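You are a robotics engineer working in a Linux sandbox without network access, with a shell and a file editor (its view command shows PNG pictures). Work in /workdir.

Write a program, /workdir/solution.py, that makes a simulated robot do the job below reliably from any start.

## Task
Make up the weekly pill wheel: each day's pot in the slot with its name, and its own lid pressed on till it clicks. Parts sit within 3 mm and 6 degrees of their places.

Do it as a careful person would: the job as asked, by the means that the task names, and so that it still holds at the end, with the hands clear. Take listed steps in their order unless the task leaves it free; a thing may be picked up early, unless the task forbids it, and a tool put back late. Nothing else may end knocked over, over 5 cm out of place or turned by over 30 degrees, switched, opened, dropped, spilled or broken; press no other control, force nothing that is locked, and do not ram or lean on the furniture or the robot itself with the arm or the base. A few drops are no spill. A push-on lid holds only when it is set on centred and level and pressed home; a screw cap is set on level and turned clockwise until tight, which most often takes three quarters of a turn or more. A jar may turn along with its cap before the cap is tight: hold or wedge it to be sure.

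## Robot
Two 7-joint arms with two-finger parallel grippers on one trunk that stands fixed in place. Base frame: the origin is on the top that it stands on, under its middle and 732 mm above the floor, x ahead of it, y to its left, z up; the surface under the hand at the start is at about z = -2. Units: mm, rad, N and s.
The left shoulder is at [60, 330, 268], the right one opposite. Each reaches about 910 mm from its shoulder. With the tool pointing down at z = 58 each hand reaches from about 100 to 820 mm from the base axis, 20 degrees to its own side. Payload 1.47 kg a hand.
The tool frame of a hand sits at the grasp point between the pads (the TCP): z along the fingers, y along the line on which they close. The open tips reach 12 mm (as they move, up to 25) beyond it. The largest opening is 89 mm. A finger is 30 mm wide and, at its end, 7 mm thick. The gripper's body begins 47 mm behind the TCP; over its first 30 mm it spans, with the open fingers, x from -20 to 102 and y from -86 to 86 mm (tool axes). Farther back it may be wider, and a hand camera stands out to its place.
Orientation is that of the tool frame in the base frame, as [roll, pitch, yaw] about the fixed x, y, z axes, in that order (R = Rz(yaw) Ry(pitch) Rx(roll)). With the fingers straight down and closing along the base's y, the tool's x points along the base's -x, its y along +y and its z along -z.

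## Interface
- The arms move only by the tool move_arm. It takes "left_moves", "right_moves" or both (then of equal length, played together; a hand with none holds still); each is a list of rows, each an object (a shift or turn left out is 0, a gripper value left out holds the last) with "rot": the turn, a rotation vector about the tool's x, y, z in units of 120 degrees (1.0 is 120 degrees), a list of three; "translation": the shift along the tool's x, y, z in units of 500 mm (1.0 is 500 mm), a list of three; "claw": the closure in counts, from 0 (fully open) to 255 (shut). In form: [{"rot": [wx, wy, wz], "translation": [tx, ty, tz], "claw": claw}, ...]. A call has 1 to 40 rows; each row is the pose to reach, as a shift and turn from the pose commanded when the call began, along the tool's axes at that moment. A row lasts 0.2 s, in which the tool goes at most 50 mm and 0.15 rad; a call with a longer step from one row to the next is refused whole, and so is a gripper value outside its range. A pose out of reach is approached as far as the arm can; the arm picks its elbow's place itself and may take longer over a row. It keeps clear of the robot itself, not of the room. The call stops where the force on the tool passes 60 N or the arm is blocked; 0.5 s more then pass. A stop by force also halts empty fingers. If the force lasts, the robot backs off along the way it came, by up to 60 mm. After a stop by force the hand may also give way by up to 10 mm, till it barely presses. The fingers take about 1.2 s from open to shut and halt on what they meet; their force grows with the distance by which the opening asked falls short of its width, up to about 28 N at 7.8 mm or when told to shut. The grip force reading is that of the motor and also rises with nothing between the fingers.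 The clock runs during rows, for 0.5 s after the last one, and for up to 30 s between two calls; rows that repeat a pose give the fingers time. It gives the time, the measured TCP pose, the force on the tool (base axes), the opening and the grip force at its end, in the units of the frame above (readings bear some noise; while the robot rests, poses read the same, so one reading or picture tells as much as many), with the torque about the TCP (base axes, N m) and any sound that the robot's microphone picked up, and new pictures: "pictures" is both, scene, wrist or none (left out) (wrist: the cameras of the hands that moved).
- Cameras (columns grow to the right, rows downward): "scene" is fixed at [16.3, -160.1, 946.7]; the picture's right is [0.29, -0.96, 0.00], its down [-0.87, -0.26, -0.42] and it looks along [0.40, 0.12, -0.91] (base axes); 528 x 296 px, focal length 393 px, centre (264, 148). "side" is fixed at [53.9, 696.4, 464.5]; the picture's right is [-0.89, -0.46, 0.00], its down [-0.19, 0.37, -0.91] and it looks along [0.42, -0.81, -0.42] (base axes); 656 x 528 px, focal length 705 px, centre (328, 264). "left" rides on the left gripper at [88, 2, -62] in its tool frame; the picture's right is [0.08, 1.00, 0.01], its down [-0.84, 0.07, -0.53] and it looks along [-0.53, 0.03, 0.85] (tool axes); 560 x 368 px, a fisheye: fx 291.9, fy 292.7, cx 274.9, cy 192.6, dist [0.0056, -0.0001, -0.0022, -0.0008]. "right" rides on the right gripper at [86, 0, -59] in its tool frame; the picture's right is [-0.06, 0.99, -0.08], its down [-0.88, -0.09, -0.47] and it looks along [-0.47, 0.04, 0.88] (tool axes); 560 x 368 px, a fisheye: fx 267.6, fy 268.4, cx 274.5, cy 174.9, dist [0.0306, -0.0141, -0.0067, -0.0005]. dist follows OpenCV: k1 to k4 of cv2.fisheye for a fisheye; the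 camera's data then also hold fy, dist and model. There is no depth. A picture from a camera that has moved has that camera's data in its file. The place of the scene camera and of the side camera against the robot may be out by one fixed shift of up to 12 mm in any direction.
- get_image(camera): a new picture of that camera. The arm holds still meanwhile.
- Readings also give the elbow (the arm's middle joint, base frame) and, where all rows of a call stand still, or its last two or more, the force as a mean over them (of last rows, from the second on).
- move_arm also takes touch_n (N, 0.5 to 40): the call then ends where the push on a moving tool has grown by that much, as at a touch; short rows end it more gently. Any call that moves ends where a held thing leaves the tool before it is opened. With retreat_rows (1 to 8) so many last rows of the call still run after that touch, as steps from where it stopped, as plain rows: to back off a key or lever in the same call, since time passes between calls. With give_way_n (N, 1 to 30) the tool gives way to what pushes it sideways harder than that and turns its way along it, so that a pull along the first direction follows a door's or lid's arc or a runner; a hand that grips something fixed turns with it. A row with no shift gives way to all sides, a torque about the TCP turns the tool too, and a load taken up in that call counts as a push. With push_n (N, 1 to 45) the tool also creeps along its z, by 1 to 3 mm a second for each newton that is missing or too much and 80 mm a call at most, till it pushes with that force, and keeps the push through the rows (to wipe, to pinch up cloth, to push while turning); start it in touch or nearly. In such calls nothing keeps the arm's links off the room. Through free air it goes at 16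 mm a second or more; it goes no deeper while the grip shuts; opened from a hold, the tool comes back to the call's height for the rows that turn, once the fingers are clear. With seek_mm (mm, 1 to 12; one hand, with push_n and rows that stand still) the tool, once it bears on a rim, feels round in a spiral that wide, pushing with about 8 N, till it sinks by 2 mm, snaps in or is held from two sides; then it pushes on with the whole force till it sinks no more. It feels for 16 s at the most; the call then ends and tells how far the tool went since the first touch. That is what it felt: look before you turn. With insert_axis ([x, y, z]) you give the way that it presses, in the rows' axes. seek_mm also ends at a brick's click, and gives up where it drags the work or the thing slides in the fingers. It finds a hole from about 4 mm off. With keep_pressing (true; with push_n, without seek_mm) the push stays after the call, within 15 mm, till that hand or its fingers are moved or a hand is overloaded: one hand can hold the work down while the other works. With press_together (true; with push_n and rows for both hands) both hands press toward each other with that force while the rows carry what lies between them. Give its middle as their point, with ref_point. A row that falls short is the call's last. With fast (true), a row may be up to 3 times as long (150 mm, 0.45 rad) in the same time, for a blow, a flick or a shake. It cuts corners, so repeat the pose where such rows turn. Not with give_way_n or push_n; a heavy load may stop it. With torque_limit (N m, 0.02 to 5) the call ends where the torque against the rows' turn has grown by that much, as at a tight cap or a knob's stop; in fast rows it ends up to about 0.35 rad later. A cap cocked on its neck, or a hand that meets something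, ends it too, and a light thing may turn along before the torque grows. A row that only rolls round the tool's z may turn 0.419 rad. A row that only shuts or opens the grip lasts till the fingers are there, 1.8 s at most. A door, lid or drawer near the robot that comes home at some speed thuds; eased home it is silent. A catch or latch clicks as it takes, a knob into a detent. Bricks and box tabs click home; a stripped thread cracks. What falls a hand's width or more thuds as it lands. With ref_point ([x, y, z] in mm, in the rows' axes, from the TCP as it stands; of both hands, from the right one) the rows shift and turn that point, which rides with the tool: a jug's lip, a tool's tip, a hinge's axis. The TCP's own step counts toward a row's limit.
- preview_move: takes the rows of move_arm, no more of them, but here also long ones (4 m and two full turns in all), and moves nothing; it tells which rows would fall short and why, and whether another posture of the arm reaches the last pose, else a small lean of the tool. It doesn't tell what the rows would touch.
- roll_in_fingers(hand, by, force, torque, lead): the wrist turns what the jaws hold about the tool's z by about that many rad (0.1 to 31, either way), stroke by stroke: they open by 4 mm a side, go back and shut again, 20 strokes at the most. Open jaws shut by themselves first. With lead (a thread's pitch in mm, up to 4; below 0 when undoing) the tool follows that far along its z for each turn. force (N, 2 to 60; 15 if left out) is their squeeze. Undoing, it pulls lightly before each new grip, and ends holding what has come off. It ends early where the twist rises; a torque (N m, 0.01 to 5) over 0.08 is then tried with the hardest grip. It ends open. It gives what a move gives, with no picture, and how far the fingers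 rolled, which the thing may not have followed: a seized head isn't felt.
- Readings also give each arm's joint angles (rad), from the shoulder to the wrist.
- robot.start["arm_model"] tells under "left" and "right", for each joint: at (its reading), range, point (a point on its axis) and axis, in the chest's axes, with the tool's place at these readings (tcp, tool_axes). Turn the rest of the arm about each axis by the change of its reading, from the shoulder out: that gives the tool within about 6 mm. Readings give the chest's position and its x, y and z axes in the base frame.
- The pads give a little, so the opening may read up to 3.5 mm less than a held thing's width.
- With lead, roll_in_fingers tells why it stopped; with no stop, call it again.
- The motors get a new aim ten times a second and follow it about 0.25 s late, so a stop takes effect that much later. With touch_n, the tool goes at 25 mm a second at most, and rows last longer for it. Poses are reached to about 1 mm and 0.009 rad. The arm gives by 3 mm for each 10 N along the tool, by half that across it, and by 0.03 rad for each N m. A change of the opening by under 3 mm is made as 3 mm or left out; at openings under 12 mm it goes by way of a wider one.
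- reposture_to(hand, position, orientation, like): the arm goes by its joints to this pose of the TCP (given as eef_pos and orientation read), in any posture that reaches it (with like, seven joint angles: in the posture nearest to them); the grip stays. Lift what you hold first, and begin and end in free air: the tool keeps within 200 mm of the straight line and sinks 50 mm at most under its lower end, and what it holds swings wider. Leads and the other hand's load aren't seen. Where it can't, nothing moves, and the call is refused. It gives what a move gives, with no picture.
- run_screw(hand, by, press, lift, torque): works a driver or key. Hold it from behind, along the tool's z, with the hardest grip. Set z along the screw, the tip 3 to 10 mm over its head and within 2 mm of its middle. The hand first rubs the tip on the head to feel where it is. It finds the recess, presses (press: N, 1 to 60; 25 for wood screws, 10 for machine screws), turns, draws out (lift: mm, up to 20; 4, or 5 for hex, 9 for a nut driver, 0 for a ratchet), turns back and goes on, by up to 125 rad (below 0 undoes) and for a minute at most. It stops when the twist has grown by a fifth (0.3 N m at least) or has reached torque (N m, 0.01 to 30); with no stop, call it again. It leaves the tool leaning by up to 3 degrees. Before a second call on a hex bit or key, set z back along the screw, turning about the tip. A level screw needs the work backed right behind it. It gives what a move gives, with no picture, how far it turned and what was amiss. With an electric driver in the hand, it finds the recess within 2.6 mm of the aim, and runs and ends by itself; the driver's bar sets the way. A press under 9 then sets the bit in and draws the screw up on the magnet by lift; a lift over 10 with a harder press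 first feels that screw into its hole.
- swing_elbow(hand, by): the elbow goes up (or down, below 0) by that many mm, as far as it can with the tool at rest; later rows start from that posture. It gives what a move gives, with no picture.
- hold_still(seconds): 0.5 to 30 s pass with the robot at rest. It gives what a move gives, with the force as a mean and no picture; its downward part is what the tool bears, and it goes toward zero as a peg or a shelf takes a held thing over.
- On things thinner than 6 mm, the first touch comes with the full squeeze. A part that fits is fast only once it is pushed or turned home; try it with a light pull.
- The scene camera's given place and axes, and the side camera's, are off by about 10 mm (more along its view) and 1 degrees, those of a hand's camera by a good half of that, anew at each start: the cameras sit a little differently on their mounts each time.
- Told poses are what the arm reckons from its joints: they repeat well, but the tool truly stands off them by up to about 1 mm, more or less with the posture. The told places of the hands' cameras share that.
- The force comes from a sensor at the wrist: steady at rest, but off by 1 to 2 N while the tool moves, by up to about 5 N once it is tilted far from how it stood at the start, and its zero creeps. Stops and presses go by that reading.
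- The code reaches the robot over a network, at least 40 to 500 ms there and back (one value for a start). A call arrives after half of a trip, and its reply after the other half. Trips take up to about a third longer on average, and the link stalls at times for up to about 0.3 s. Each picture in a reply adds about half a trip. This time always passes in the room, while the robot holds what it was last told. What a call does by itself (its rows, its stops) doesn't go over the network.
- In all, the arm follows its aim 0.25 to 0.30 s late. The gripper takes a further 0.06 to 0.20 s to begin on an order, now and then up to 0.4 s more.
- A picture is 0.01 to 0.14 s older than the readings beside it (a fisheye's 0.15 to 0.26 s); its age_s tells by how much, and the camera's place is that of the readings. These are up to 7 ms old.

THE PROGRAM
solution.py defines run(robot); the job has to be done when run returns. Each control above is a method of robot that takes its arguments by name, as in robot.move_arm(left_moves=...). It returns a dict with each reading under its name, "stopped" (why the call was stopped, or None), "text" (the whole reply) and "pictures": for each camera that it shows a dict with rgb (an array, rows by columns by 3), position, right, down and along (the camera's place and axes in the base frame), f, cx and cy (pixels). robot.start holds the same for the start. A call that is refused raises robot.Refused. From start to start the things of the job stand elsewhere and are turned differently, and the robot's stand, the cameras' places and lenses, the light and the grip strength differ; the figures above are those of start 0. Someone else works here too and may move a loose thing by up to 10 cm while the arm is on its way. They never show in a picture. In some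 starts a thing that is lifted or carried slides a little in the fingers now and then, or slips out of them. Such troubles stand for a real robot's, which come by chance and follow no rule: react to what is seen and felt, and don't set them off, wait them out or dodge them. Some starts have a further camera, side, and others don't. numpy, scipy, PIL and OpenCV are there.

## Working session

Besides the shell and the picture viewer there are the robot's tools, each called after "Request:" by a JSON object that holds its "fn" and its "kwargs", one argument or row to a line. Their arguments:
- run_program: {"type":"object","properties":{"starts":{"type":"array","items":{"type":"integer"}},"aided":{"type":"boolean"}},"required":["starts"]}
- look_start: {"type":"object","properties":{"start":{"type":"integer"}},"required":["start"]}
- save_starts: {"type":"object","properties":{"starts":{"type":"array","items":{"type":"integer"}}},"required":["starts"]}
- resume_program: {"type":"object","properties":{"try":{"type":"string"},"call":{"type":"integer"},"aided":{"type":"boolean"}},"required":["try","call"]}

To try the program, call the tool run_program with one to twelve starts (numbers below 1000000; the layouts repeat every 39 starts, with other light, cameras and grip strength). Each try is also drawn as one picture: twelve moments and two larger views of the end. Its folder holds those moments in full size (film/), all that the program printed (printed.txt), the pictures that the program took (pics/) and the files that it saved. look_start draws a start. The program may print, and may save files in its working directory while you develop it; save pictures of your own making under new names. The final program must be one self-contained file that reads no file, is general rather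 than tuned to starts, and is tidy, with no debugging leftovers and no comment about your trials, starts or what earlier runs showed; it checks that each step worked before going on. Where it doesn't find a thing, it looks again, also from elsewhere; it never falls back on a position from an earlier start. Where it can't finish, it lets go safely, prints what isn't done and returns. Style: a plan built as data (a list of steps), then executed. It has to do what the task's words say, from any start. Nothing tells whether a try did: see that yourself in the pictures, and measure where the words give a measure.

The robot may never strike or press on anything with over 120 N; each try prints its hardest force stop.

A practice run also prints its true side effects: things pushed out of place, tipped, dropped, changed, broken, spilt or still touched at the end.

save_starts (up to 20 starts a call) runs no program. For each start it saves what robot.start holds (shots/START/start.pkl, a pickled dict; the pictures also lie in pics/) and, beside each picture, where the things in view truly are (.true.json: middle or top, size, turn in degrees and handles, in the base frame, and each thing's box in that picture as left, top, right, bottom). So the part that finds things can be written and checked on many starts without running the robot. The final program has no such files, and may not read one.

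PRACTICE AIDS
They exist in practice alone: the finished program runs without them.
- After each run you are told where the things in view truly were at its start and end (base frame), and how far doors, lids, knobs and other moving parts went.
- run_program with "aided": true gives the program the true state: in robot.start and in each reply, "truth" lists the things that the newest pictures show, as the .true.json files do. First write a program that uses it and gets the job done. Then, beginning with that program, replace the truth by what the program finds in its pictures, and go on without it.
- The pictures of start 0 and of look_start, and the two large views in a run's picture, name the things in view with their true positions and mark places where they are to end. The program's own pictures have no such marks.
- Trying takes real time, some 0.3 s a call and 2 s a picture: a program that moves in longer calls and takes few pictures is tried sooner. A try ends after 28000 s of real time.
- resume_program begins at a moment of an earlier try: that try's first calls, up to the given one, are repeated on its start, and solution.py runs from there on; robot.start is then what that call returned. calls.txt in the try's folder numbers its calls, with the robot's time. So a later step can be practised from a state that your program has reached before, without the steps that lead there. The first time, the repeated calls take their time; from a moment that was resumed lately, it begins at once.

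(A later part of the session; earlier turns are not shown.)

View /workdir/v/m.png

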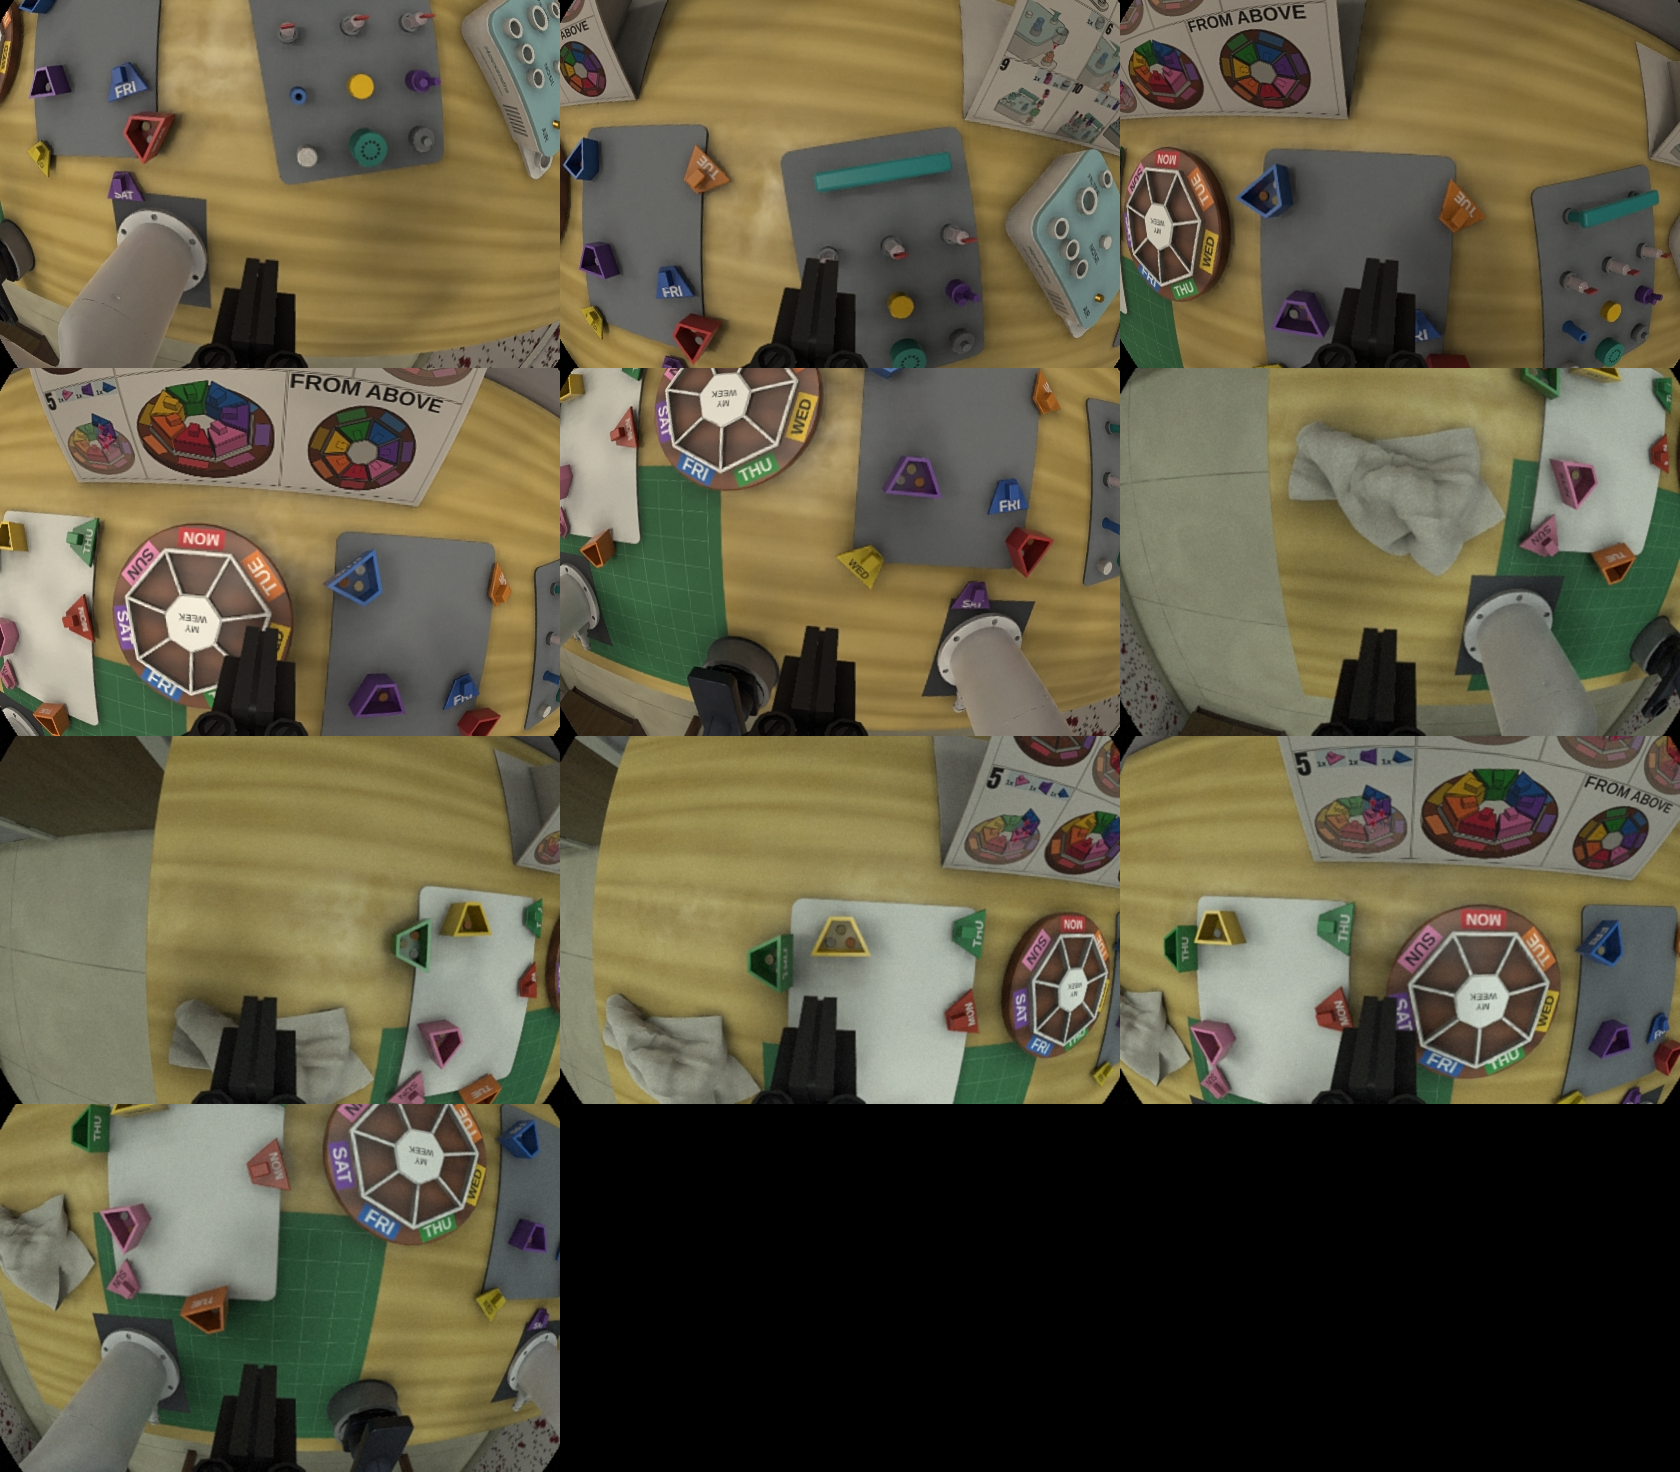

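Request:
{"fn": "run_program", "kwargs": {
  "starts": [45,48,51,57,59,63,64,71,73,74,75,76],
  "aided": true
}}

```text
start 45: the program ran to its end; ended at 90 s after 50 calls; force stops 0; side effects: none; picture: runs/008_start45/film.png
truly, at the start (base frame, mm): pill wheel base middle [210.0, 86.0, 17.0], turned 155.0 degrees; monday pot middle [329.0, 397.0, 22.0], turned 81.0 degrees; tuesday pot middle [195.0, 253.0, 22.0], turned -78.0 degrees; wednesday pot middle [409.0, 354.0, 22.0], turned -87.0 degrees; thursday pot middle [259.0, 257.0, 22.0], turned 89.0 degrees; friday pot middle [178.0, 335.0, 22.0], turned -106.0 degrees; saturday pot middle [339.0, 254.0, 22.0], turned -91.0 degrees; sunday pot middle [243.0, 363.0, 22.0], turned -105.0 degrees; monday lid middle [451.0, -170.0, 17.0], turned 27.0 degrees; tuesday lid middle [416.0, -57.0, 17.0], turned 45.0 degrees; wednesday lid middle [199.0, -98.0, 17.0], turned -92.0 degrees; thursday lid middle [240.0, -228.0, 17.0], turned 23.0 degrees; friday lid middle [342.0, -268.0, 13.0], turned 104.0 degrees; saturday lid middle [179.0, -195.0, 17.0], turned 89.0 degrees; sunday lid middle [350.0, -61.0, 17.0], turned -95.0 degrees; white pot board middle [302.0, 303.0, 3.0], turned -89.0 degrees
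truly, at the end (base frame, mm): pill wheel base middle [210.0, 86.0, 17.0], turned 155.0 degrees; monday pot middle [329.0, 397.0, 22.0], turned 81.0 degrees; tuesday pot middle [195.0, 253.0, 22.0], turned -78.0 degrees; wednesday pot middle [409.0, 354.0, 22.0], turned -87.0 degrees; thursday pot middle [259.0, 257.0, 22.0], turned 89.0 degrees; friday pot middle [178.0, 335.0, 22.0], turned -106.0 degrees; saturday pot middle [339.0, 254.0, 22.0], turned -91.0 degrees; sunday pot middle [243.0, 363.0, 22.0], turned -105.0 degrees; monday lid middle [451.0, -170.0, 17.0], turned 27.0 degrees; tuesday lid middle [416.0, -57.0, 17.0], turned 45.0 degrees; wednesday lid middle [199.0, -98.0, 17.0], turned -92.0 degrees; thursday lid middle [240.0, -228.0, 17.0], turned 23.0 degrees; friday lid middle [342.0, -268.0, 13.0], turned 104.0 degrees; saturday lid middle [179.0, -195.0, 17.0], turned 89.0 degrees; sunday lid middle [350.0, -61.0, 17.0], turned -95.0 degrees; nose piece middle [250.0, -527.0, 25.0], turned -110.0 degrees
right 53.5 [  90.9 -237.1  548.9]
left 89.8 [ 62.  553.9 464. ]

start 48: the program ran to its end; ended at 87 s after 49 calls; force stops 0; side effects: none; picture: runs/008_start48/film.png
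truly, at the start (base frame, mm): pill wheel base middle [328.0, -150.0, 11.0], turned -103.0 degrees; monday pot middle [470.0, -5.0, 16.0], turned 86.0 degrees; tuesday pot middle [248.0, 53.0, 16.0], turned -90.0 degrees; wednesday pot middle [453.0, 166.0, 14.0], turned 88.0 degrees; thursday pot middle [303.0, 17.0, 16.0], turned 98.0 degrees; friday pot middle [223.0, 143.0, 14.0], turned 149.0 degrees; saturday pot middle [377.0, 32.0, 16.0], turned -98.0 degrees; sunday pot middle [519.0, 152.0, 10.0], turned 152.0 degrees; monday lid middle [274.0, -442.0, 11.0], turned -19.0 degrees; tuesday lid middle [366.0, -458.0, 11.0], turned -69.0 degrees; wednesday lid middle [262.0, -290.0, 11.0], turned -148.0 degrees; thursday lid middle [383.0, -314.0, 11.0], turned 82.0 degrees; friday lid middle [205.0, -409.0, 11.0], turned -118.0 degrees; saturday lid middle [101.0, -435.0, 7.0], turned 64.0 degrees; sunday lid middle [336.0, -293.0, 11.0], turned 52.0 degrees; pill wheel leaflet middle [577.0, -179.0, 131.0], turned -101.0 degrees
truly, at the end (base frame, mm): pill wheel base middle [328.0, -150.0, 11.0], turned -103.0 degrees; monday pot middle [470.0, -5.0, 16.0], turned 86.0 degrees; tuesday pot middle [248.0, 53.0, 16.0], turned -90.0 degrees; wednesday pot middle [453.0, 166.0, 14.0], turned 88.0 degrees; thursday pot middle [303.0, 17.0, 16.0], turned 98.0 degrees; friday pot middle [223.0, 143.0, 14.0], turned 149.0 degrees; saturday pot middle [377.0, 32.0, 16.0], turned -98.0 degrees; sunday pot middle [519.0, 152.0, 10.0], turned 152.0 degrees; monday lid middle [274.0, -442.0, 11.0], turned -19.0 degrees; tuesday lid middle [366.0, -458.0, 11.0], turned -69.0 degrees; wednesday lid middle [262.0, -290.0, 11.0], turned -148.0 degrees; thursday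 lid middle [383.0, -314.0, 11.0], turned 82.0 degrees; friday lid middle [205.0, -409.0, 11.0], turned -118.0 degrees; saturday lid middle [101.0, -435.0, 7.0], turned 64.0 degrees; sunday lid middle [336.0, -293.0, 11.0], turned 52.0 degrees; white pot board middle [354.0, 78.0, -2.0], turned -102.0 degrees
right 47.0 [  36.1 -330.8  564.9]
left 86.1 [ 88.1 281.  559.9]

start 51: the program ran to its end; ended at 50 s after 39 calls; force stops 0; side effects: none; picture: runs/008_start51/film.png
truly, at the start (base frame, mm): pill wheel base middle [433.0, 259.0, 14.0], turned -118.0 degrees; monday pot middle [441.0, 83.0, 19.0], turned -6.0 degrees; tuesday pot middle [579.0, 534.0, 19.0], turned -179.0 degrees; wednesday pot middle [208.0, -6.0, 19.0], turned -51.0 degrees; thursday pot middle [488.0, 526.0, 19.0], turned 129.0 degrees; friday pot middle [268.0, 600.0, 13.0], turned 24.0 degrees; saturday pot middle [523.0, 394.0, 19.0], turned 144.0 degrees; sunday pot middle [347.0, -30.0, 19.0], turned 53.0 degrees; monday lid middle [394.0, 537.0, 14.0], turned -14.0 degrees; tuesday lid middle [298.0, 480.0, 14.0], turned -95.0 degrees; wednesday lid middle [246.0, 102.0, 14.0], turned -105.0 degrees; thursday lid middle [432.0, 423.0, 14.0], turned -81.0 degrees; friday lid middle [424.0, -90.0, 11.0], turned 141.0 degrees; saturday lid middle [285.0, -15.0, 14.0], turned -101.0 degrees; sunday lid middle [384.0, 73.0, 14.0], turned -95.0 degrees; white pot board middle [435.0, 489.0, 1.0], turned -102.0 degrees
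truly, at the end (base frame, mm): pill wheel base middle [433.0, 259.0, 14.0], turned -118.0 degrees; monday pot middle [441.0, 83.0, 19.0], turned -6.0 degrees; tuesday pot middle [579.0, 534.0, 19.0], turned -179.0 degrees; wednesday pot middle [208.0, -6.0, 19.0], turned -51.0 degrees; thursday pot middle [488.0, 526.0, 19.0], turned 129.0 degrees; friday pot middle [268.0, 600.0, 13.0], turned 24.0 degrees; saturday pot middle [523.0, 394.0, 19.0], turned 144.0 degrees; sunday pot middle [347.0, -30.0, 19.0], turned 53.0 degrees; monday lid middle [394.0, 537.0, 14.0], turned -14.0 degrees; tuesday lid middle [298.0, 480.0, 14.0], turned -95.0 degrees; wednesday lid middle [246.0, 102.0, 14.0], turned -105.0 degrees; thursday lid middle [432.0, 423.0, 14.0], turned -81.0 degrees; friday lid middle [424.0, -90.0, 11.0], turned 141.0 degrees; saturday lid middle [285.0, -15.0, 14.0], turned -101.0 degrees; sunday lid middle [384.0, 73.0, 14.0], turned -95.0 degrees; white pot board middle [435.0, 489.0, 1.0], turned -102.0 degrees
the right arm fell short of its goal [410.01 289.01 95.74] [3.64 3.17 3.10 -0.05 -2.81 0.02]
the right arm fell short of its goal [489.13 344.49 233.62] [-32.46 92.52 136.02 -0.02 28.31 -0.03]
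right 37.9 [163.1 -52.1 291. ]
the right arm fell short of its goal [260.00 -500.00 320.00] [152.00 -781.60 189.40 -7.63 27.65 31.61]
the left arm fell short of its goal [368.29 296.13 201.09] [-11.88 -134.87 -6.61 0.41 -0.17 -0.70]
the left arm fell short of its goal [368.29 96.13 201.09] [-11.79 -334.97 -6.56 0.24 -0.06 -0.60]
the left arm fell short of its goal [232.03 148.16 233.05] [118.98 -282.94 43.95 0.11 22.86 -0.64]
the left arm fell short of its goal [540.80 268.40 231.23] [-124.99 213.17 30.03 25.14 20.68 -99.12]
the left arm fell short of its goal [450.26 310.43 89.80] [-28.13 116.34 -146.51 50.50 -2.05 -87.40]
the left arm fell short of its goal [442.14 269.68 103.35] [-142.01 115.99 -96.65 24.98 20.72 -98.68]
the left arm fell short of its goal [423.86 248.32 103.35] [166.43 -102.02 -96.65 -19.68 23.73 77.27]
the left arm fell short of its goal [415.74 207.57 89.80] [234.90 -101.68 14.76 -39.57 -2.59 68.42]
the left arm fell short of its goal [325.20 249.60 231.23] [183.64 -4.87 31.23 -19.68 23.73 77.27]
left 50.3 [-149.8  310.   478. ]

start 57: the program ran to its end; ended at 86 s after 49 calls; force stops 0; side effects: none; picture: runs/008_start57/film.png
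truly, at the start (base frame, mm): pill wheel base middle [320.0, 159.0, 16.0], turned 0.0 degrees; monday pot middle [443.0, 441.0, 21.0], turned 112.0 degrees; tuesday pot middle [485.0, 365.0, 21.0], turned -8.0 degrees; wednesday pot middle [530.0, 440.0, 20.0], turned 107.0 degrees; thursday pot middle [260.0, 322.0, 21.0], turned -147.0 degrees; friday pot middle [175.0, 423.0, 15.0], turned -39.0 degrees; saturday pot middle [495.0, 290.0, 21.0], turned 6.0 degrees; sunday pot middle [366.0, 435.0, 21.0], turned -101.0 degrees; monday lid middle [285.0, -9.0, 16.0], turned -101.0 degrees; tuesday lid middle [269.0, -143.0, 16.0], turned 148.0 degrees; wednesday lid middle [224.0, 4.0, 16.0], turned -104.0 degrees; thursday lid middle [407.0, -33.0, 16.0], turned -109.0 degrees; friday lid middle [172.0, -161.0, 13.0], turned 21.0 degrees; saturday lid middle [203.0, -98.0, 16.0], turned -102.0 degrees; sunday lid middle [381.0, -184.0, 16.0], turned 121.0 degrees; white pot board middle [389.0, 379.0, 2.0], turned -99.0 degrees
truly, at the end (base frame, mm): pill wheel base middle [320.0, 159.0, 16.0], turned 0.0 degrees; monday pot middle [443.0, 441.0, 21.0], turned 112.0 degrees; tuesday pot middle [485.0, 365.0, 21.0], turned -8.0 degrees; wednesday pot middle [530.0, 440.0, 20.0], turned 107.0 degrees; thursday pot middle [260.0, 322.0, 21.0], turned -147.0 degrees; friday pot middle [175.0, 423.0, 15.0], turned -39.0 degrees; saturday pot middle [495.0, 290.0, 21.0], turned 6.0 degrees; sunday pot middle [366.0, 435.0, 21.0], turned -101.0 degrees; monday lid middle [285.0, -9.0, 16.0], turned -101.0 degrees; tuesday lid middle [269.0, -143.0, 16.0], turned 148.0 degrees; wednesday lid middle [224.0, 4.0, 16.0], turned -104.0 degrees; thursday lid middle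 [407.0, -33.0, 16.0], turned -109.0 degrees; friday lid middle [172.0, -161.0, 13.0], turned 21.0 degrees; saturday lid middle [203.0, -98.0, 16.0], turned -102.0 degrees; sunday lid middle [381.0, -184.0, 16.0], turned 121.0 degrees; saline vial middle [285.0, -438.0, 34.0], turned -99.0 degrees
right 46.6 [ 138.9 -128.9  472.9]
left 85.4 [-145.   388.9  476.2]

start 59: the program ran to its end; ended at 87 s after 49 calls; force stops 0; side effects: none; picture: runs/008_start59/film.png
truly, at the start (base frame, mm): pill wheel base middle [352.0, 11.0, 16.0], turned -76.0 degrees; monday pot middle [366.0, 339.0, 17.0], turned 69.0 degrees; tuesday pot middle [247.0, 161.0, 21.0], turned -76.0 degrees; wednesday pot middle [299.0, 280.0, 21.0], turned -64.0 degrees; thursday pot middle [447.0, -152.0, 21.0], turned -81.0 degrees; friday pot middle [114.0, 230.0, 15.0], turned 129.0 degrees; saturday pot middle [377.0, 167.0, 21.0], turned -77.0 degrees; sunday pot middle [330.0, -146.0, 21.0], turned 33.0 degrees; monday lid middle [495.0, -291.0, 16.0], turned 32.0 degrees; tuesday lid middle [440.0, -345.0, 13.0], turned 90.0 degrees; wednesday lid middle [434.0, 128.0, 16.0], turned -147.0 degrees; thursday lid middle [312.0, 164.0, 16.0], turned -80.0 degrees; friday lid middle [217.0, -221.0, 13.0], turned 156.0 degrees; saturday lid middle [232.0, -173.0, 16.0], turned 77.0 degrees; sunday lid middle [362.0, -348.0, 13.0], turned -176.0 degrees; pill wheel leaflet middle [607.0, 47.0, 138.0], turned -88.0 degrees
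truly, at the end (base frame, mm): pill wheel base middle [352.0, 11.0, 16.0], turned -76.0 degrees; monday pot middle [366.0, 339.0, 17.0], turned 69.0 degrees; tuesday pot middle [247.0, 161.0, 21.0], turned -76.0 degrees; wednesday pot middle [299.0, 280.0, 21.0], turned -64.0 degrees; thursday pot middle [447.0, -152.0, 21.0], turned -81.0 degrees; friday pot middle [114.0, 230.0, 15.0], turned 129.0 degrees; saturday pot middle [377.0, 167.0, 21.0], turned -77.0 degrees; sunday pot middle [330.0, -146.0, 21.0], turned 33.0 degrees; monday lid middle [495.0, -291.0, 16.0], turned 32.0 degrees; tuesday lid middle [440.0, -345.0, 13.0], turned 90.0 degrees; wednesday lid middle [434.0, 128.0, 16.0], turned -147.0 degrees; thursday lid middle [312.0, 164.0, 16.0], turned -80.0 degrees; friday lid middle [217.0, -221.0, 13.0], turned 156.0 degrees; saturday lid middle [232.0, -173.0, 16.0], turned 77.0 degrees; sunday lid middle [362.0, -348.0, 13.0], turned -176.0 degrees; white pot board middle [342.0, 215.0, 3.0], turned -87.0 degrees
right 47.5 [  92.8 -232.9  547.2]
left 86.3 [ 18.9 390.  557. ]

start 63: the program ran to its end; ended at 70 s after 49 calls; force stops 0; side effects: none; picture: runs/008_start63/film.png
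truly, at the start (base frame, mm): pill wheel base middle [359.0, -15.0, 15.0], turned -107.0 degrees; monday pot middle [567.0, 291.0, 17.0], turned -33.0 degrees; tuesday pot middle [342.0, 162.0, 20.0], turned 6.0 degrees; wednesday pot middle [619.0, 180.0, 14.0], turned 14.0 degrees; thursday pot middle [378.0, 278.0, 20.0], turned -110.0 degrees; friday pot middle [216.0, 264.0, 14.0], turned -179.0 degrees; saturday pot middle [426.0, 130.0, 20.0], turned -148.0 degrees; sunday pot middle [292.0, -175.0, 20.0], turned 79.0 degrees; monday lid middle [407.0, -341.0, 15.0], turned -98.0 degrees; tuesday lid middle [168.0, -239.0, 13.0], turned 3.0 degrees; wednesday lid middle [201.0, -102.0, 12.0], turned -18.0 degrees; thursday lid middle [421.0, -202.0, 15.0], turned -110.0 degrees; friday lid middle [278.0, 145.0, 15.0], turned 70.0 degrees; saturday lid middle [200.0, -312.0, 15.0], turned 96.0 degrees; sunday lid middle [357.0, -189.0, 15.0], turned -95.0 degrees; pill wheel leaflet middle [619.0, -94.0, 131.0], turned -102.0 degrees
truly, at the end (base frame, mm): pill wheel base middle [359.0, -15.0, 15.0], turned -107.0 degrees; monday pot middle [567.0, 291.0, 17.0], turned -33.0 degrees; tuesday pot middle [342.0, 162.0, 20.0], turned 6.0 degrees; wednesday pot middle [619.0, 180.0, 14.0], turned 14.0 degrees; thursday pot middle [378.0, 278.0, 20.0], turned -110.0 degrees; friday pot middle [216.0, 264.0, 14.0], turned -179.0 degrees; saturday pot middle [426.0, 130.0, 20.0], turned -148.0 degrees; sunday pot middle [292.0, -175.0, 20.0], turned 79.0 degrees; monday lid middle [407.0, -341.0, 15.0], turned -98.0 degrees; tuesday lid middle [168.0, -239.0, 13.0], turned 3.0 degrees; wednesday lid middle [201.0, -102.0, 12.0], turned -18.0 degrees;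 thursday lid middle [421.0, -202.0, 15.0], turned -110.0 degrees; friday lid middle [278.0, 145.0, 15.0], turned 70.0 degrees; saturday lid middle [200.0, -312.0, 15.0], turned 96.0 degrees; sunday lid middle [357.0, -189.0, 15.0], turned -95.0 degrees; carrying handle middle [339.0, -492.0, 26.0], turned -81.0 degrees
right 38.5 [ 106.  -240.2  548. ]
left 69.5 [ 66.  381.  560.9]

start 64: the program ran to its end; ended at 53 s after 38 calls; force stops 0; side effects: none; picture: runs/008_start64/film.png
truly, at the start (base frame, mm): pill wheel base middle [278.0, 292.0, 8.0], turned -63.0 degrees; monday pot middle [107.0, 436.0, 14.0], turned -111.0 degrees; tuesday pot middle [155.0, 582.0, 14.0], turned 88.0 degrees; wednesday pot middle [212.0, 129.0, 14.0], turned -117.0 degrees; thursday pot middle [200.0, 461.0, 14.0], turned 110.0 degrees; friday pot middle [-25.0, 537.0, 8.0], turned 72.0 degrees; saturday pot middle [252.0, 651.0, 8.0], turned -2.0 degrees; sunday pot middle [303.0, -21.0, 14.0], turned -167.0 degrees; monday lid middle [318.0, 472.0, 9.0], turned 38.0 degrees; tuesday lid middle [384.0, 37.0, 9.0], turned -90.0 degrees; wednesday lid middle [185.0, 41.0, 6.0], turned -77.0 degrees; thursday lid middle [409.0, 172.0, 9.0], turned 155.0 degrees; friday lid middle [356.0, 177.0, 9.0], turned 77.0 degrees; saturday lid middle [217.0, -50.0, 7.0], turned -83.0 degrees; sunday lid middle [334.0, 589.0, 9.0], turned 162.0 degrees; muslin cloth middle [91.0, 738.0, 14.0], its own corners [[110.0, 750.0, -7.0], [102.0, 627.0, -7.0], [171.0, 704.0, -7.0], [64.0, 860.0, -7.0]], 25% lying open
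truly, at the end (base frame, mm): pill wheel base middle [278.0, 292.0, 8.0], turned -63.0 degrees; monday pot middle [107.0, 436.0, 14.0], turned -111.0 degrees; tuesday pot middle [155.0, 582.0, 14.0], turned 88.0 degrees; wednesday pot middle [212.0, 129.0, 14.0], turned -117.0 degrees; thursday pot middle [200.0, 461.0, 14.0], turned 110.0 degrees; friday pot middle [-25.0, 537.0, 8.0], turned 72.0 degrees; saturday pot middle [252.0, 651.0, 8.0], turned -2.0 degrees; sunday pot middle [303.0, -21.0, 14.0], turned -167.0 degrees; monday lid middle [318.0, 472.0, 9.0], turned 38.0 degrees; tuesday lid middle [384.0, 37.0, 9.0], turned -90.0 degrees; wednesday lid middle [185.0, 41.0, 6.0], turned -77.0 degrees; thursday lid middle [409.0, 172.0, 9.0], turned 155.0 degrees; friday lid middle [356.0, 177.0, 9.0], turned 77.0 degrees; saturday lid middle [217.0, -50.0, 7.0], turned -83.0 degrees; sunday lid middle [334.0, 589.0, 9.0], turned 162.0 degrees; pill wheel leaflet middle [539.0, 358.0, 130.0], turned -79.0 degrees
the right arm fell short of its goal [244.01 309.90 92.00] [16.11 0.08 7.41 -0.15 -12.61 -0.14]
the right arm fell short of its goal [295.02 375.31 236.33] [-4.40 37.68 66.13 0.21 8.48 -0.14]
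right 39.4 [128.9 -46.1 325.9]
the right arm fell short of its goal [260.00 -500.00 320.00] [17.10 -839.50 138.70 -1.12 8.57 19.14]
the left arm fell short of its goal [374.54 281.15 202.98] [-10.17 -155.45 -9.00 -5.71 -0.91 -1.11]
the left arm fell short of its goal [374.54 81.15 202.98] [-10.32 -355.25 -8.73 -5.83 -0.97 -1.12]
the left arm fell short of its goal [238.91 131.80 232.26] [119.13 -304.60 38.65 -5.97 21.93 0.06]
the left arm fell short of its goal [371.28 296.25 228.09] [-136.39 33.73 22.39 19.61 25.38 -96.98]
the left arm fell short of its goal [284.79 340.87 85.64] [-28.57 -58.31 -157.52 44.16 1.59 -86.67]
the left arm fell short of its goal [277.53 299.72 96.61] [-148.58 -58.40 -108.39 19.18 25.07 -96.48]
the left arm fell short of its goal [278.47 284.28 96.61] [163.62 54.82 -108.39 -24.07 18.42 79.64]
the left arm fell short of its goal [271.21 243.13 85.64] [237.50 54.93 5.60 -44.59 -7.40 69.79]
the left arm fell short of its goal [184.72 287.75 228.09] [176.25 147.79 23.09 -24.07 18.42 79.64]
left 52.5 [-165.   423.9  438.1]

start 71: the program ran to its end; ended at 86 s after 49 calls; force stops 0; side effects: none; picture: runs/008_start71/film.png
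truly, at the start (base frame, mm): pill wheel base middle [213.0, 108.0, 11.0], turned 74.0 degrees; monday pot middle [381.0, 375.0, 17.0], turned 124.0 degrees; tuesday pot middle [221.0, 293.0, 17.0], turned -80.0 degrees; wednesday pot middle [277.0, 389.0, 17.0], turned -84.0 degrees; thursday pot middle [446.0, 431.0, 17.0], turned -26.0 degrees; friday pot middle [121.0, 445.0, 10.0], turned 62.0 degrees; saturday pot middle [430.0, 220.0, 14.0], turned -74.0 degrees; sunday pot middle [278.0, 278.0, 17.0], turned 114.0 degrees; monday lid middle [413.0, -204.0, 11.0], turned -15.0 degrees; tuesday lid middle [431.0, -28.0, 11.0], turned -118.0 degrees; wednesday lid middle [173.0, -133.0, 11.0], turned 152.0 degrees; thursday lid middle [274.0, -67.0, 11.0], turned 76.0 degrees; friday lid middle [272.0, -229.0, 5.0], turned 179.0 degrees; saturday lid middle [182.0, -211.0, 9.0], turned 78.0 degrees; sunday lid middle [353.0, -34.0, 11.0], turned 94.0 degrees; white pot board middle [330.0, 339.0, -3.0], turned -92.0 degrees
truly, at the end (base frame, mm): pill wheel base middle [213.0, 108.0, 11.0], turned 74.0 degrees; monday pot middle [381.0, 375.0, 17.0], turned 124.0 degrees; tuesday pot middle [221.0, 293.0, 17.0], turned -80.0 degrees; wednesday pot middle [277.0, 389.0, 17.0], turned -84.0 degrees; thursday pot middle [446.0, 431.0, 17.0], turned -26.0 degrees; friday pot middle [121.0, 445.0, 10.0], turned 62.0 degrees; saturday pot middle [430.0, 220.0, 14.0], turned -74.0 degrees; sunday pot middle [278.0, 278.0, 17.0], turned 114.0 degrees; monday lid middle [413.0, -204.0, 11.0], turned -15.0 degrees; tuesday lid middle [431.0, -28.0, 11.0], turned -118.0 degrees; wednesday lid middle [173.0, -133.0, 11.0], turned 152.0 degrees; thursday lid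 middle [274.0, -67.0, 11.0], turned 76.0 degrees; friday lid middle [272.0, -229.0, 5.0], turned 179.0 degrees; saturday lid middle [182.0, -211.0, 9.0], turned 78.0 degrees; sunday lid middle [353.0, -34.0, 11.0], turned 94.0 degrees; saline vial middle [294.0, -471.0, 29.0], turned -106.0 degrees
the right arm fell short of its goal [167.87 134.60 88.42] [14.04 -0.05 3.46 0.05 -10.43 -0.03]
right 46.2 [  94. -203.  535.]
left 85.0 [-166.9  454.8  414.1]

start 73: the program ran to its end; ended at 68 s after 49 calls; force stops 0; side effects: none; picture: runs/008_start73/film.png
truly, at the start (base frame, mm): pill wheel base middle [385.0, 58.0, 16.0], turned -99.0 degrees; monday pot middle [620.0, 361.0, 15.0], turned -58.0 degrees; tuesday pot middle [354.0, -226.0, 21.0], turned -73.0 degrees; wednesday pot middle [546.0, 289.0, 21.0], turned 37.0 degrees; thursday pot middle [380.0, 254.0, 21.0], turned -95.0 degrees; friday pot middle [301.0, 413.0, 19.0], turned -98.0 degrees; saturday pot middle [265.0, -190.0, 21.0], turned 24.0 degrees; sunday pot middle [421.0, 406.0, 19.0], turned 172.0 degrees; monday lid middle [318.0, -55.0, 16.0], turned 73.0 degrees; tuesday lid middle [424.0, -251.0, 16.0], turned -37.0 degrees; wednesday lid middle [243.0, -41.0, 16.0], turned -108.0 degrees; thursday lid middle [428.0, -120.0, 16.0], turned -110.0 degrees; friday lid middle [465.0, 196.0, 16.0], turned 81.0 degrees; saturday lid middle [172.0, -169.0, 14.0], turned 48.0 degrees; sunday lid middle [287.0, 238.0, 16.0], turned -121.0 degrees; grey lid board middle [324.0, -146.0, 3.0], turned -103.0 degrees
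truly, at the end (base frame, mm): pill wheel base middle [437.0, 56.0, 16.0], turned -97.0 degrees; monday pot middle [620.0, 361.0, 15.0], turned -58.0 degrees; tuesday pot middle [354.0, -226.0, 21.0], turned -73.0 degrees; wednesday pot middle [546.0, 289.0, 21.0], turned 37.0 degrees; thursday pot middle [380.0, 254.0, 21.0], turned -95.0 degrees; friday pot middle [301.0, 413.0, 19.0], turned -98.0 degrees; saturday pot middle [265.0, -190.0, 21.0], turned 24.0 degrees; sunday pot middle [421.0, 406.0, 19.0], turned 172.0 degrees; monday lid middle [318.0, -55.0, 16.0], turned 73.0 degrees; tuesday lid middle [424.0, -251.0, 16.0], turned -37.0 degrees; wednesday lid middle [243.0, -41.0, 16.0], turned -108.0 degrees; thursday lid middle [428.0, -120.0, 16.0], turned -110.0 degrees; friday lid middle [465.0, 196.0, 16.0], turned 81.0 degrees; saturday lid middle [172.0, -169.0, 14.0], turned 48.0 degrees; sunday lid middle [287.0, 238.0, 16.0], turned -121.0 degrees; saline vial middle [281.0, -489.0, 34.0], turned -103.0 degrees
right 37.9 [ 110.9 -166.   511.2]
left 68.1 [ 32.  408.9 554.1]

start 74: the program ran to its end; ended at 94 s after 50 calls; force stops 0; side effects: none; picture: runs/008_start74/film.png
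truly, at the start (base frame, mm): pill wheel base middle [311.0, -8.0, 14.0], turned 67.0 degrees; monday pot middle [552.0, 297.0, 13.0], turned -27.0 degrees; tuesday pot middle [470.0, 121.0, 19.0], turned 56.0 degrees; wednesday pot middle [537.0, 217.0, 18.0], turned 49.0 degrees; thursday pot middle [392.0, 122.0, 19.0], turned 119.0 degrees; friday pot middle [284.0, 306.0, 19.0], turned 135.0 degrees; saturday pot middle [246.0, -142.0, 19.0], turned 97.0 degrees; sunday pot middle [165.0, -215.0, 19.0], turned -173.0 degrees; monday lid middle [342.0, 165.0, 14.0], turned 76.0 degrees; tuesday lid middle [160.0, -141.0, 11.0], turned -59.0 degrees; wednesday lid middle [171.0, -317.0, 12.0], turned -149.0 degrees; thursday lid middle [455.0, -139.0, 8.0], turned 81.0 degrees; friday lid middle [293.0, -328.0, 14.0], turned 112.0 degrees; saturday lid middle [423.0, 270.0, 14.0], turned 161.0 degrees; sunday lid middle [377.0, -142.0, 14.0], turned 96.0 degrees; grey lid board middle [296.0, -228.0, 1.0], turned -102.0 degrees
truly, at the end (base frame, mm): pill wheel base middle [311.0, -8.0, 14.0], turned 67.0 degrees; monday pot middle [552.0, 297.0, 13.0], turned -27.0 degrees; tuesday pot middle [470.0, 121.0, 19.0], turned 56.0 degrees; wednesday pot middle [537.0, 217.0, 18.0], turned 49.0 degrees; thursday pot middle [392.0, 122.0, 19.0], turned 119.0 degrees; friday pot middle [284.0, 306.0, 19.0], turned 135.0 degrees; saturday pot middle [246.0, -142.0, 19.0], turned 97.0 degrees; sunday pot middle [165.0, -215.0, 19.0], turned -173.0 degrees; monday lid middle [342.0, 165.0, 14.0], turned 76.0 degrees; tuesday lid middle [160.0, -141.0, 11.0], turned -59.0 degrees; wednesday lid middle [171.0, -317.0, 12.0], turned -149.0 degrees; thursday lid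 middle [455.0, -139.0, 8.0], turned 81.0 degrees; friday lid middle [293.0, -328.0, 14.0], turned 112.0 degrees; saturday lid middle [423.0, 270.0, 14.0], turned 161.0 degrees; sunday lid middle [377.0, -142.0, 14.0], turned 96.0 degrees; saline vial middle [251.0, -509.0, 32.0], turned -120.0 degrees
right 55.8 [  87.1 -279.1  560. ]
left 93.7 [ -4.  408.  548.1]

start 75: the program ran to its end; ended at 83 s after 49 calls; force stops 0; side effects: none; picture: runs/008_start75/film.png
truly, at the start (base frame, mm): pill wheel base middle [305.0, -170.0, 16.0], turned -57.0 degrees; monday pot middle [374.0, 193.0, 19.0], turned 6.0 degrees; tuesday pot middle [215.0, 3.0, 22.0], turned -13.0 degrees; wednesday pot middle [412.0, 131.0, 22.0], turned -76.0 degrees; thursday pot middle [311.0, 9.0, 22.0], turned -71.0 degrees; friday pot middle [126.0, 74.0, 15.0], turned 136.0 degrees; saturday pot middle [430.0, -18.0, 22.0], turned 173.0 degrees; sunday pot middle [522.0, -432.0, 22.0], turned 176.0 degrees; monday lid middle [300.0, 140.0, 16.0], turned 123.0 degrees; tuesday lid middle [275.0, -361.0, 13.0], turned -30.0 degrees; wednesday lid middle [369.0, -337.0, 16.0], turned -90.0 degrees; thursday lid middle [517.0, -242.0, 13.0], turned -177.0 degrees; friday lid middle [430.0, -447.0, 16.0], turned 43.0 degrees; saturday lid middle [313.0, -449.0, 16.0], turned -72.0 degrees; sunday lid middle [444.0, -322.0, 16.0], turned -71.0 degrees; saline vial middle [450.0, -611.0, 32.0], turned -74.0 degrees
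truly, at the end (base frame, mm): pill wheel base middle [305.0, -170.0, 16.0], turned -57.0 degrees; monday pot middle [374.0, 193.0, 19.0], turned 6.0 degrees; tuesday pot middle [215.0, 3.0, 22.0], turned -13.0 degrees; wednesday pot middle [412.0, 131.0, 22.0], turned -76.0 degrees; thursday pot middle [311.0, 9.0, 22.0], turned -71.0 degrees; friday pot middle [126.0, 74.0, 15.0], turned 136.0 degrees; saturday pot middle [430.0, -18.0, 22.0], turned 173.0 degrees; sunday pot middle [522.0, -432.0, 22.0], turned 176.0 degrees; monday lid middle [300.0, 140.0, 16.0], turned 123.0 degrees; tuesday lid middle [275.0, -361.0, 13.0], turned -30.0 degrees; wednesday lid middle [369.0, -337.0, 16.0], turned -90.0 degrees; thursday lid middle [517.0, -242.0, 13.0], turned -177.0 degrees; friday lid middle [430.0, -447.0, 16.0], turned 43.0 degrees; saturday lid middle [313.0, -449.0, 16.0], turned -72.0 degrees; sunday lid middle [444.0, -322.0, 16.0], turned -71.0 degrees; white pot board middle [331.0, 64.0, 1.0], turned -78.0 degrees
right 44.9 [  17.2 -314.9  562.2]
left 82.2 [ 87.1 271.2 559. ]

start 76: the program ran to its end; ended at 95 s after 50 calls; force stops 0; side effects: none; picture: runs/008_start76/film.png
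truly, at the start (base frame, mm): pill wheel base middle [405.0, -67.0, 9.0], turned -177.0 degrees; monday pot middle [394.0, 218.0, 14.0], turned -82.0 degrees; tuesday pot middle [234.0, 130.0, 14.0], turned 96.0 degrees; wednesday pot middle [481.0, 133.0, 14.0], turned 91.0 degrees; thursday pot middle [381.0, -211.0, 14.0], turned -85.0 degrees; friday pot middle [107.0, 217.0, 8.0], turned 138.0 degrees; saturday pot middle [218.0, -178.0, 14.0], turned 63.0 degrees; sunday pot middle [503.0, 286.0, 8.0], turned -71.0 degrees; monday lid middle [195.0, -372.0, 5.0], turned 59.0 degrees; tuesday lid middle [397.0, -395.0, 5.0], turned -132.0 degrees; wednesday lid middle [283.0, -329.0, 9.0], turned 84.0 degrees; thursday lid middle [482.0, -317.0, 5.0], turned -60.0 degrees; friday lid middle [412.0, 83.0, 9.0], turned -94.0 degrees; saturday lid middle [317.0, -393.0, 3.0], turned -88.0 degrees; sunday lid middle [324.0, 126.0, 9.0], turned 92.0 degrees; pill wheel leaflet middle [619.0, -34.0, 125.0], turned -93.0 degrees
truly, at the end (base frame, mm): pill wheel base middle [405.0, -67.0, 9.0], turned -177.0 degrees; monday pot middle [394.0, 218.0, 14.0], turned -82.0 degrees; tuesday pot middle [234.0, 130.0, 14.0], turned 96.0 degrees; wednesday pot middle [481.0, 133.0, 14.0], turned 91.0 degrees; thursday pot middle [381.0, -211.0, 14.0], turned -85.0 degrees; friday pot middle [107.0, 217.0, 8.0], turned 138.0 degrees; saturday pot middle [218.0, -178.0, 14.0], turned 63.0 degrees; sunday pot middle [503.0, 286.0, 8.0], turned -71.0 degrees; monday lid middle [195.0, -372.0, 5.0], turned 59.0 degrees; tuesday lid middle [397.0, -395.0, 5.0], turned -132.0 degrees; wednesday lid middle [283.0, -329.0, 9.0], turned 84.0 degrees; thursday lid middle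 [482.0, -317.0, 5.0], turned -60.0 degrees; friday lid middle [412.0, 83.0, 9.0], turned -94.0 degrees; saturday lid middle [317.0, -393.0, 3.0], turned -88.0 degrees; sunday lid middle [324.0, 126.0, 9.0], turned 92.0 degrees; jet cone middle [293.0, -500.0, 17.0], turned -92.0 degrees
right 57.1 [ 252.  -373.   490.8]
left 94.2 [ 83.1 300.  563. ]
```

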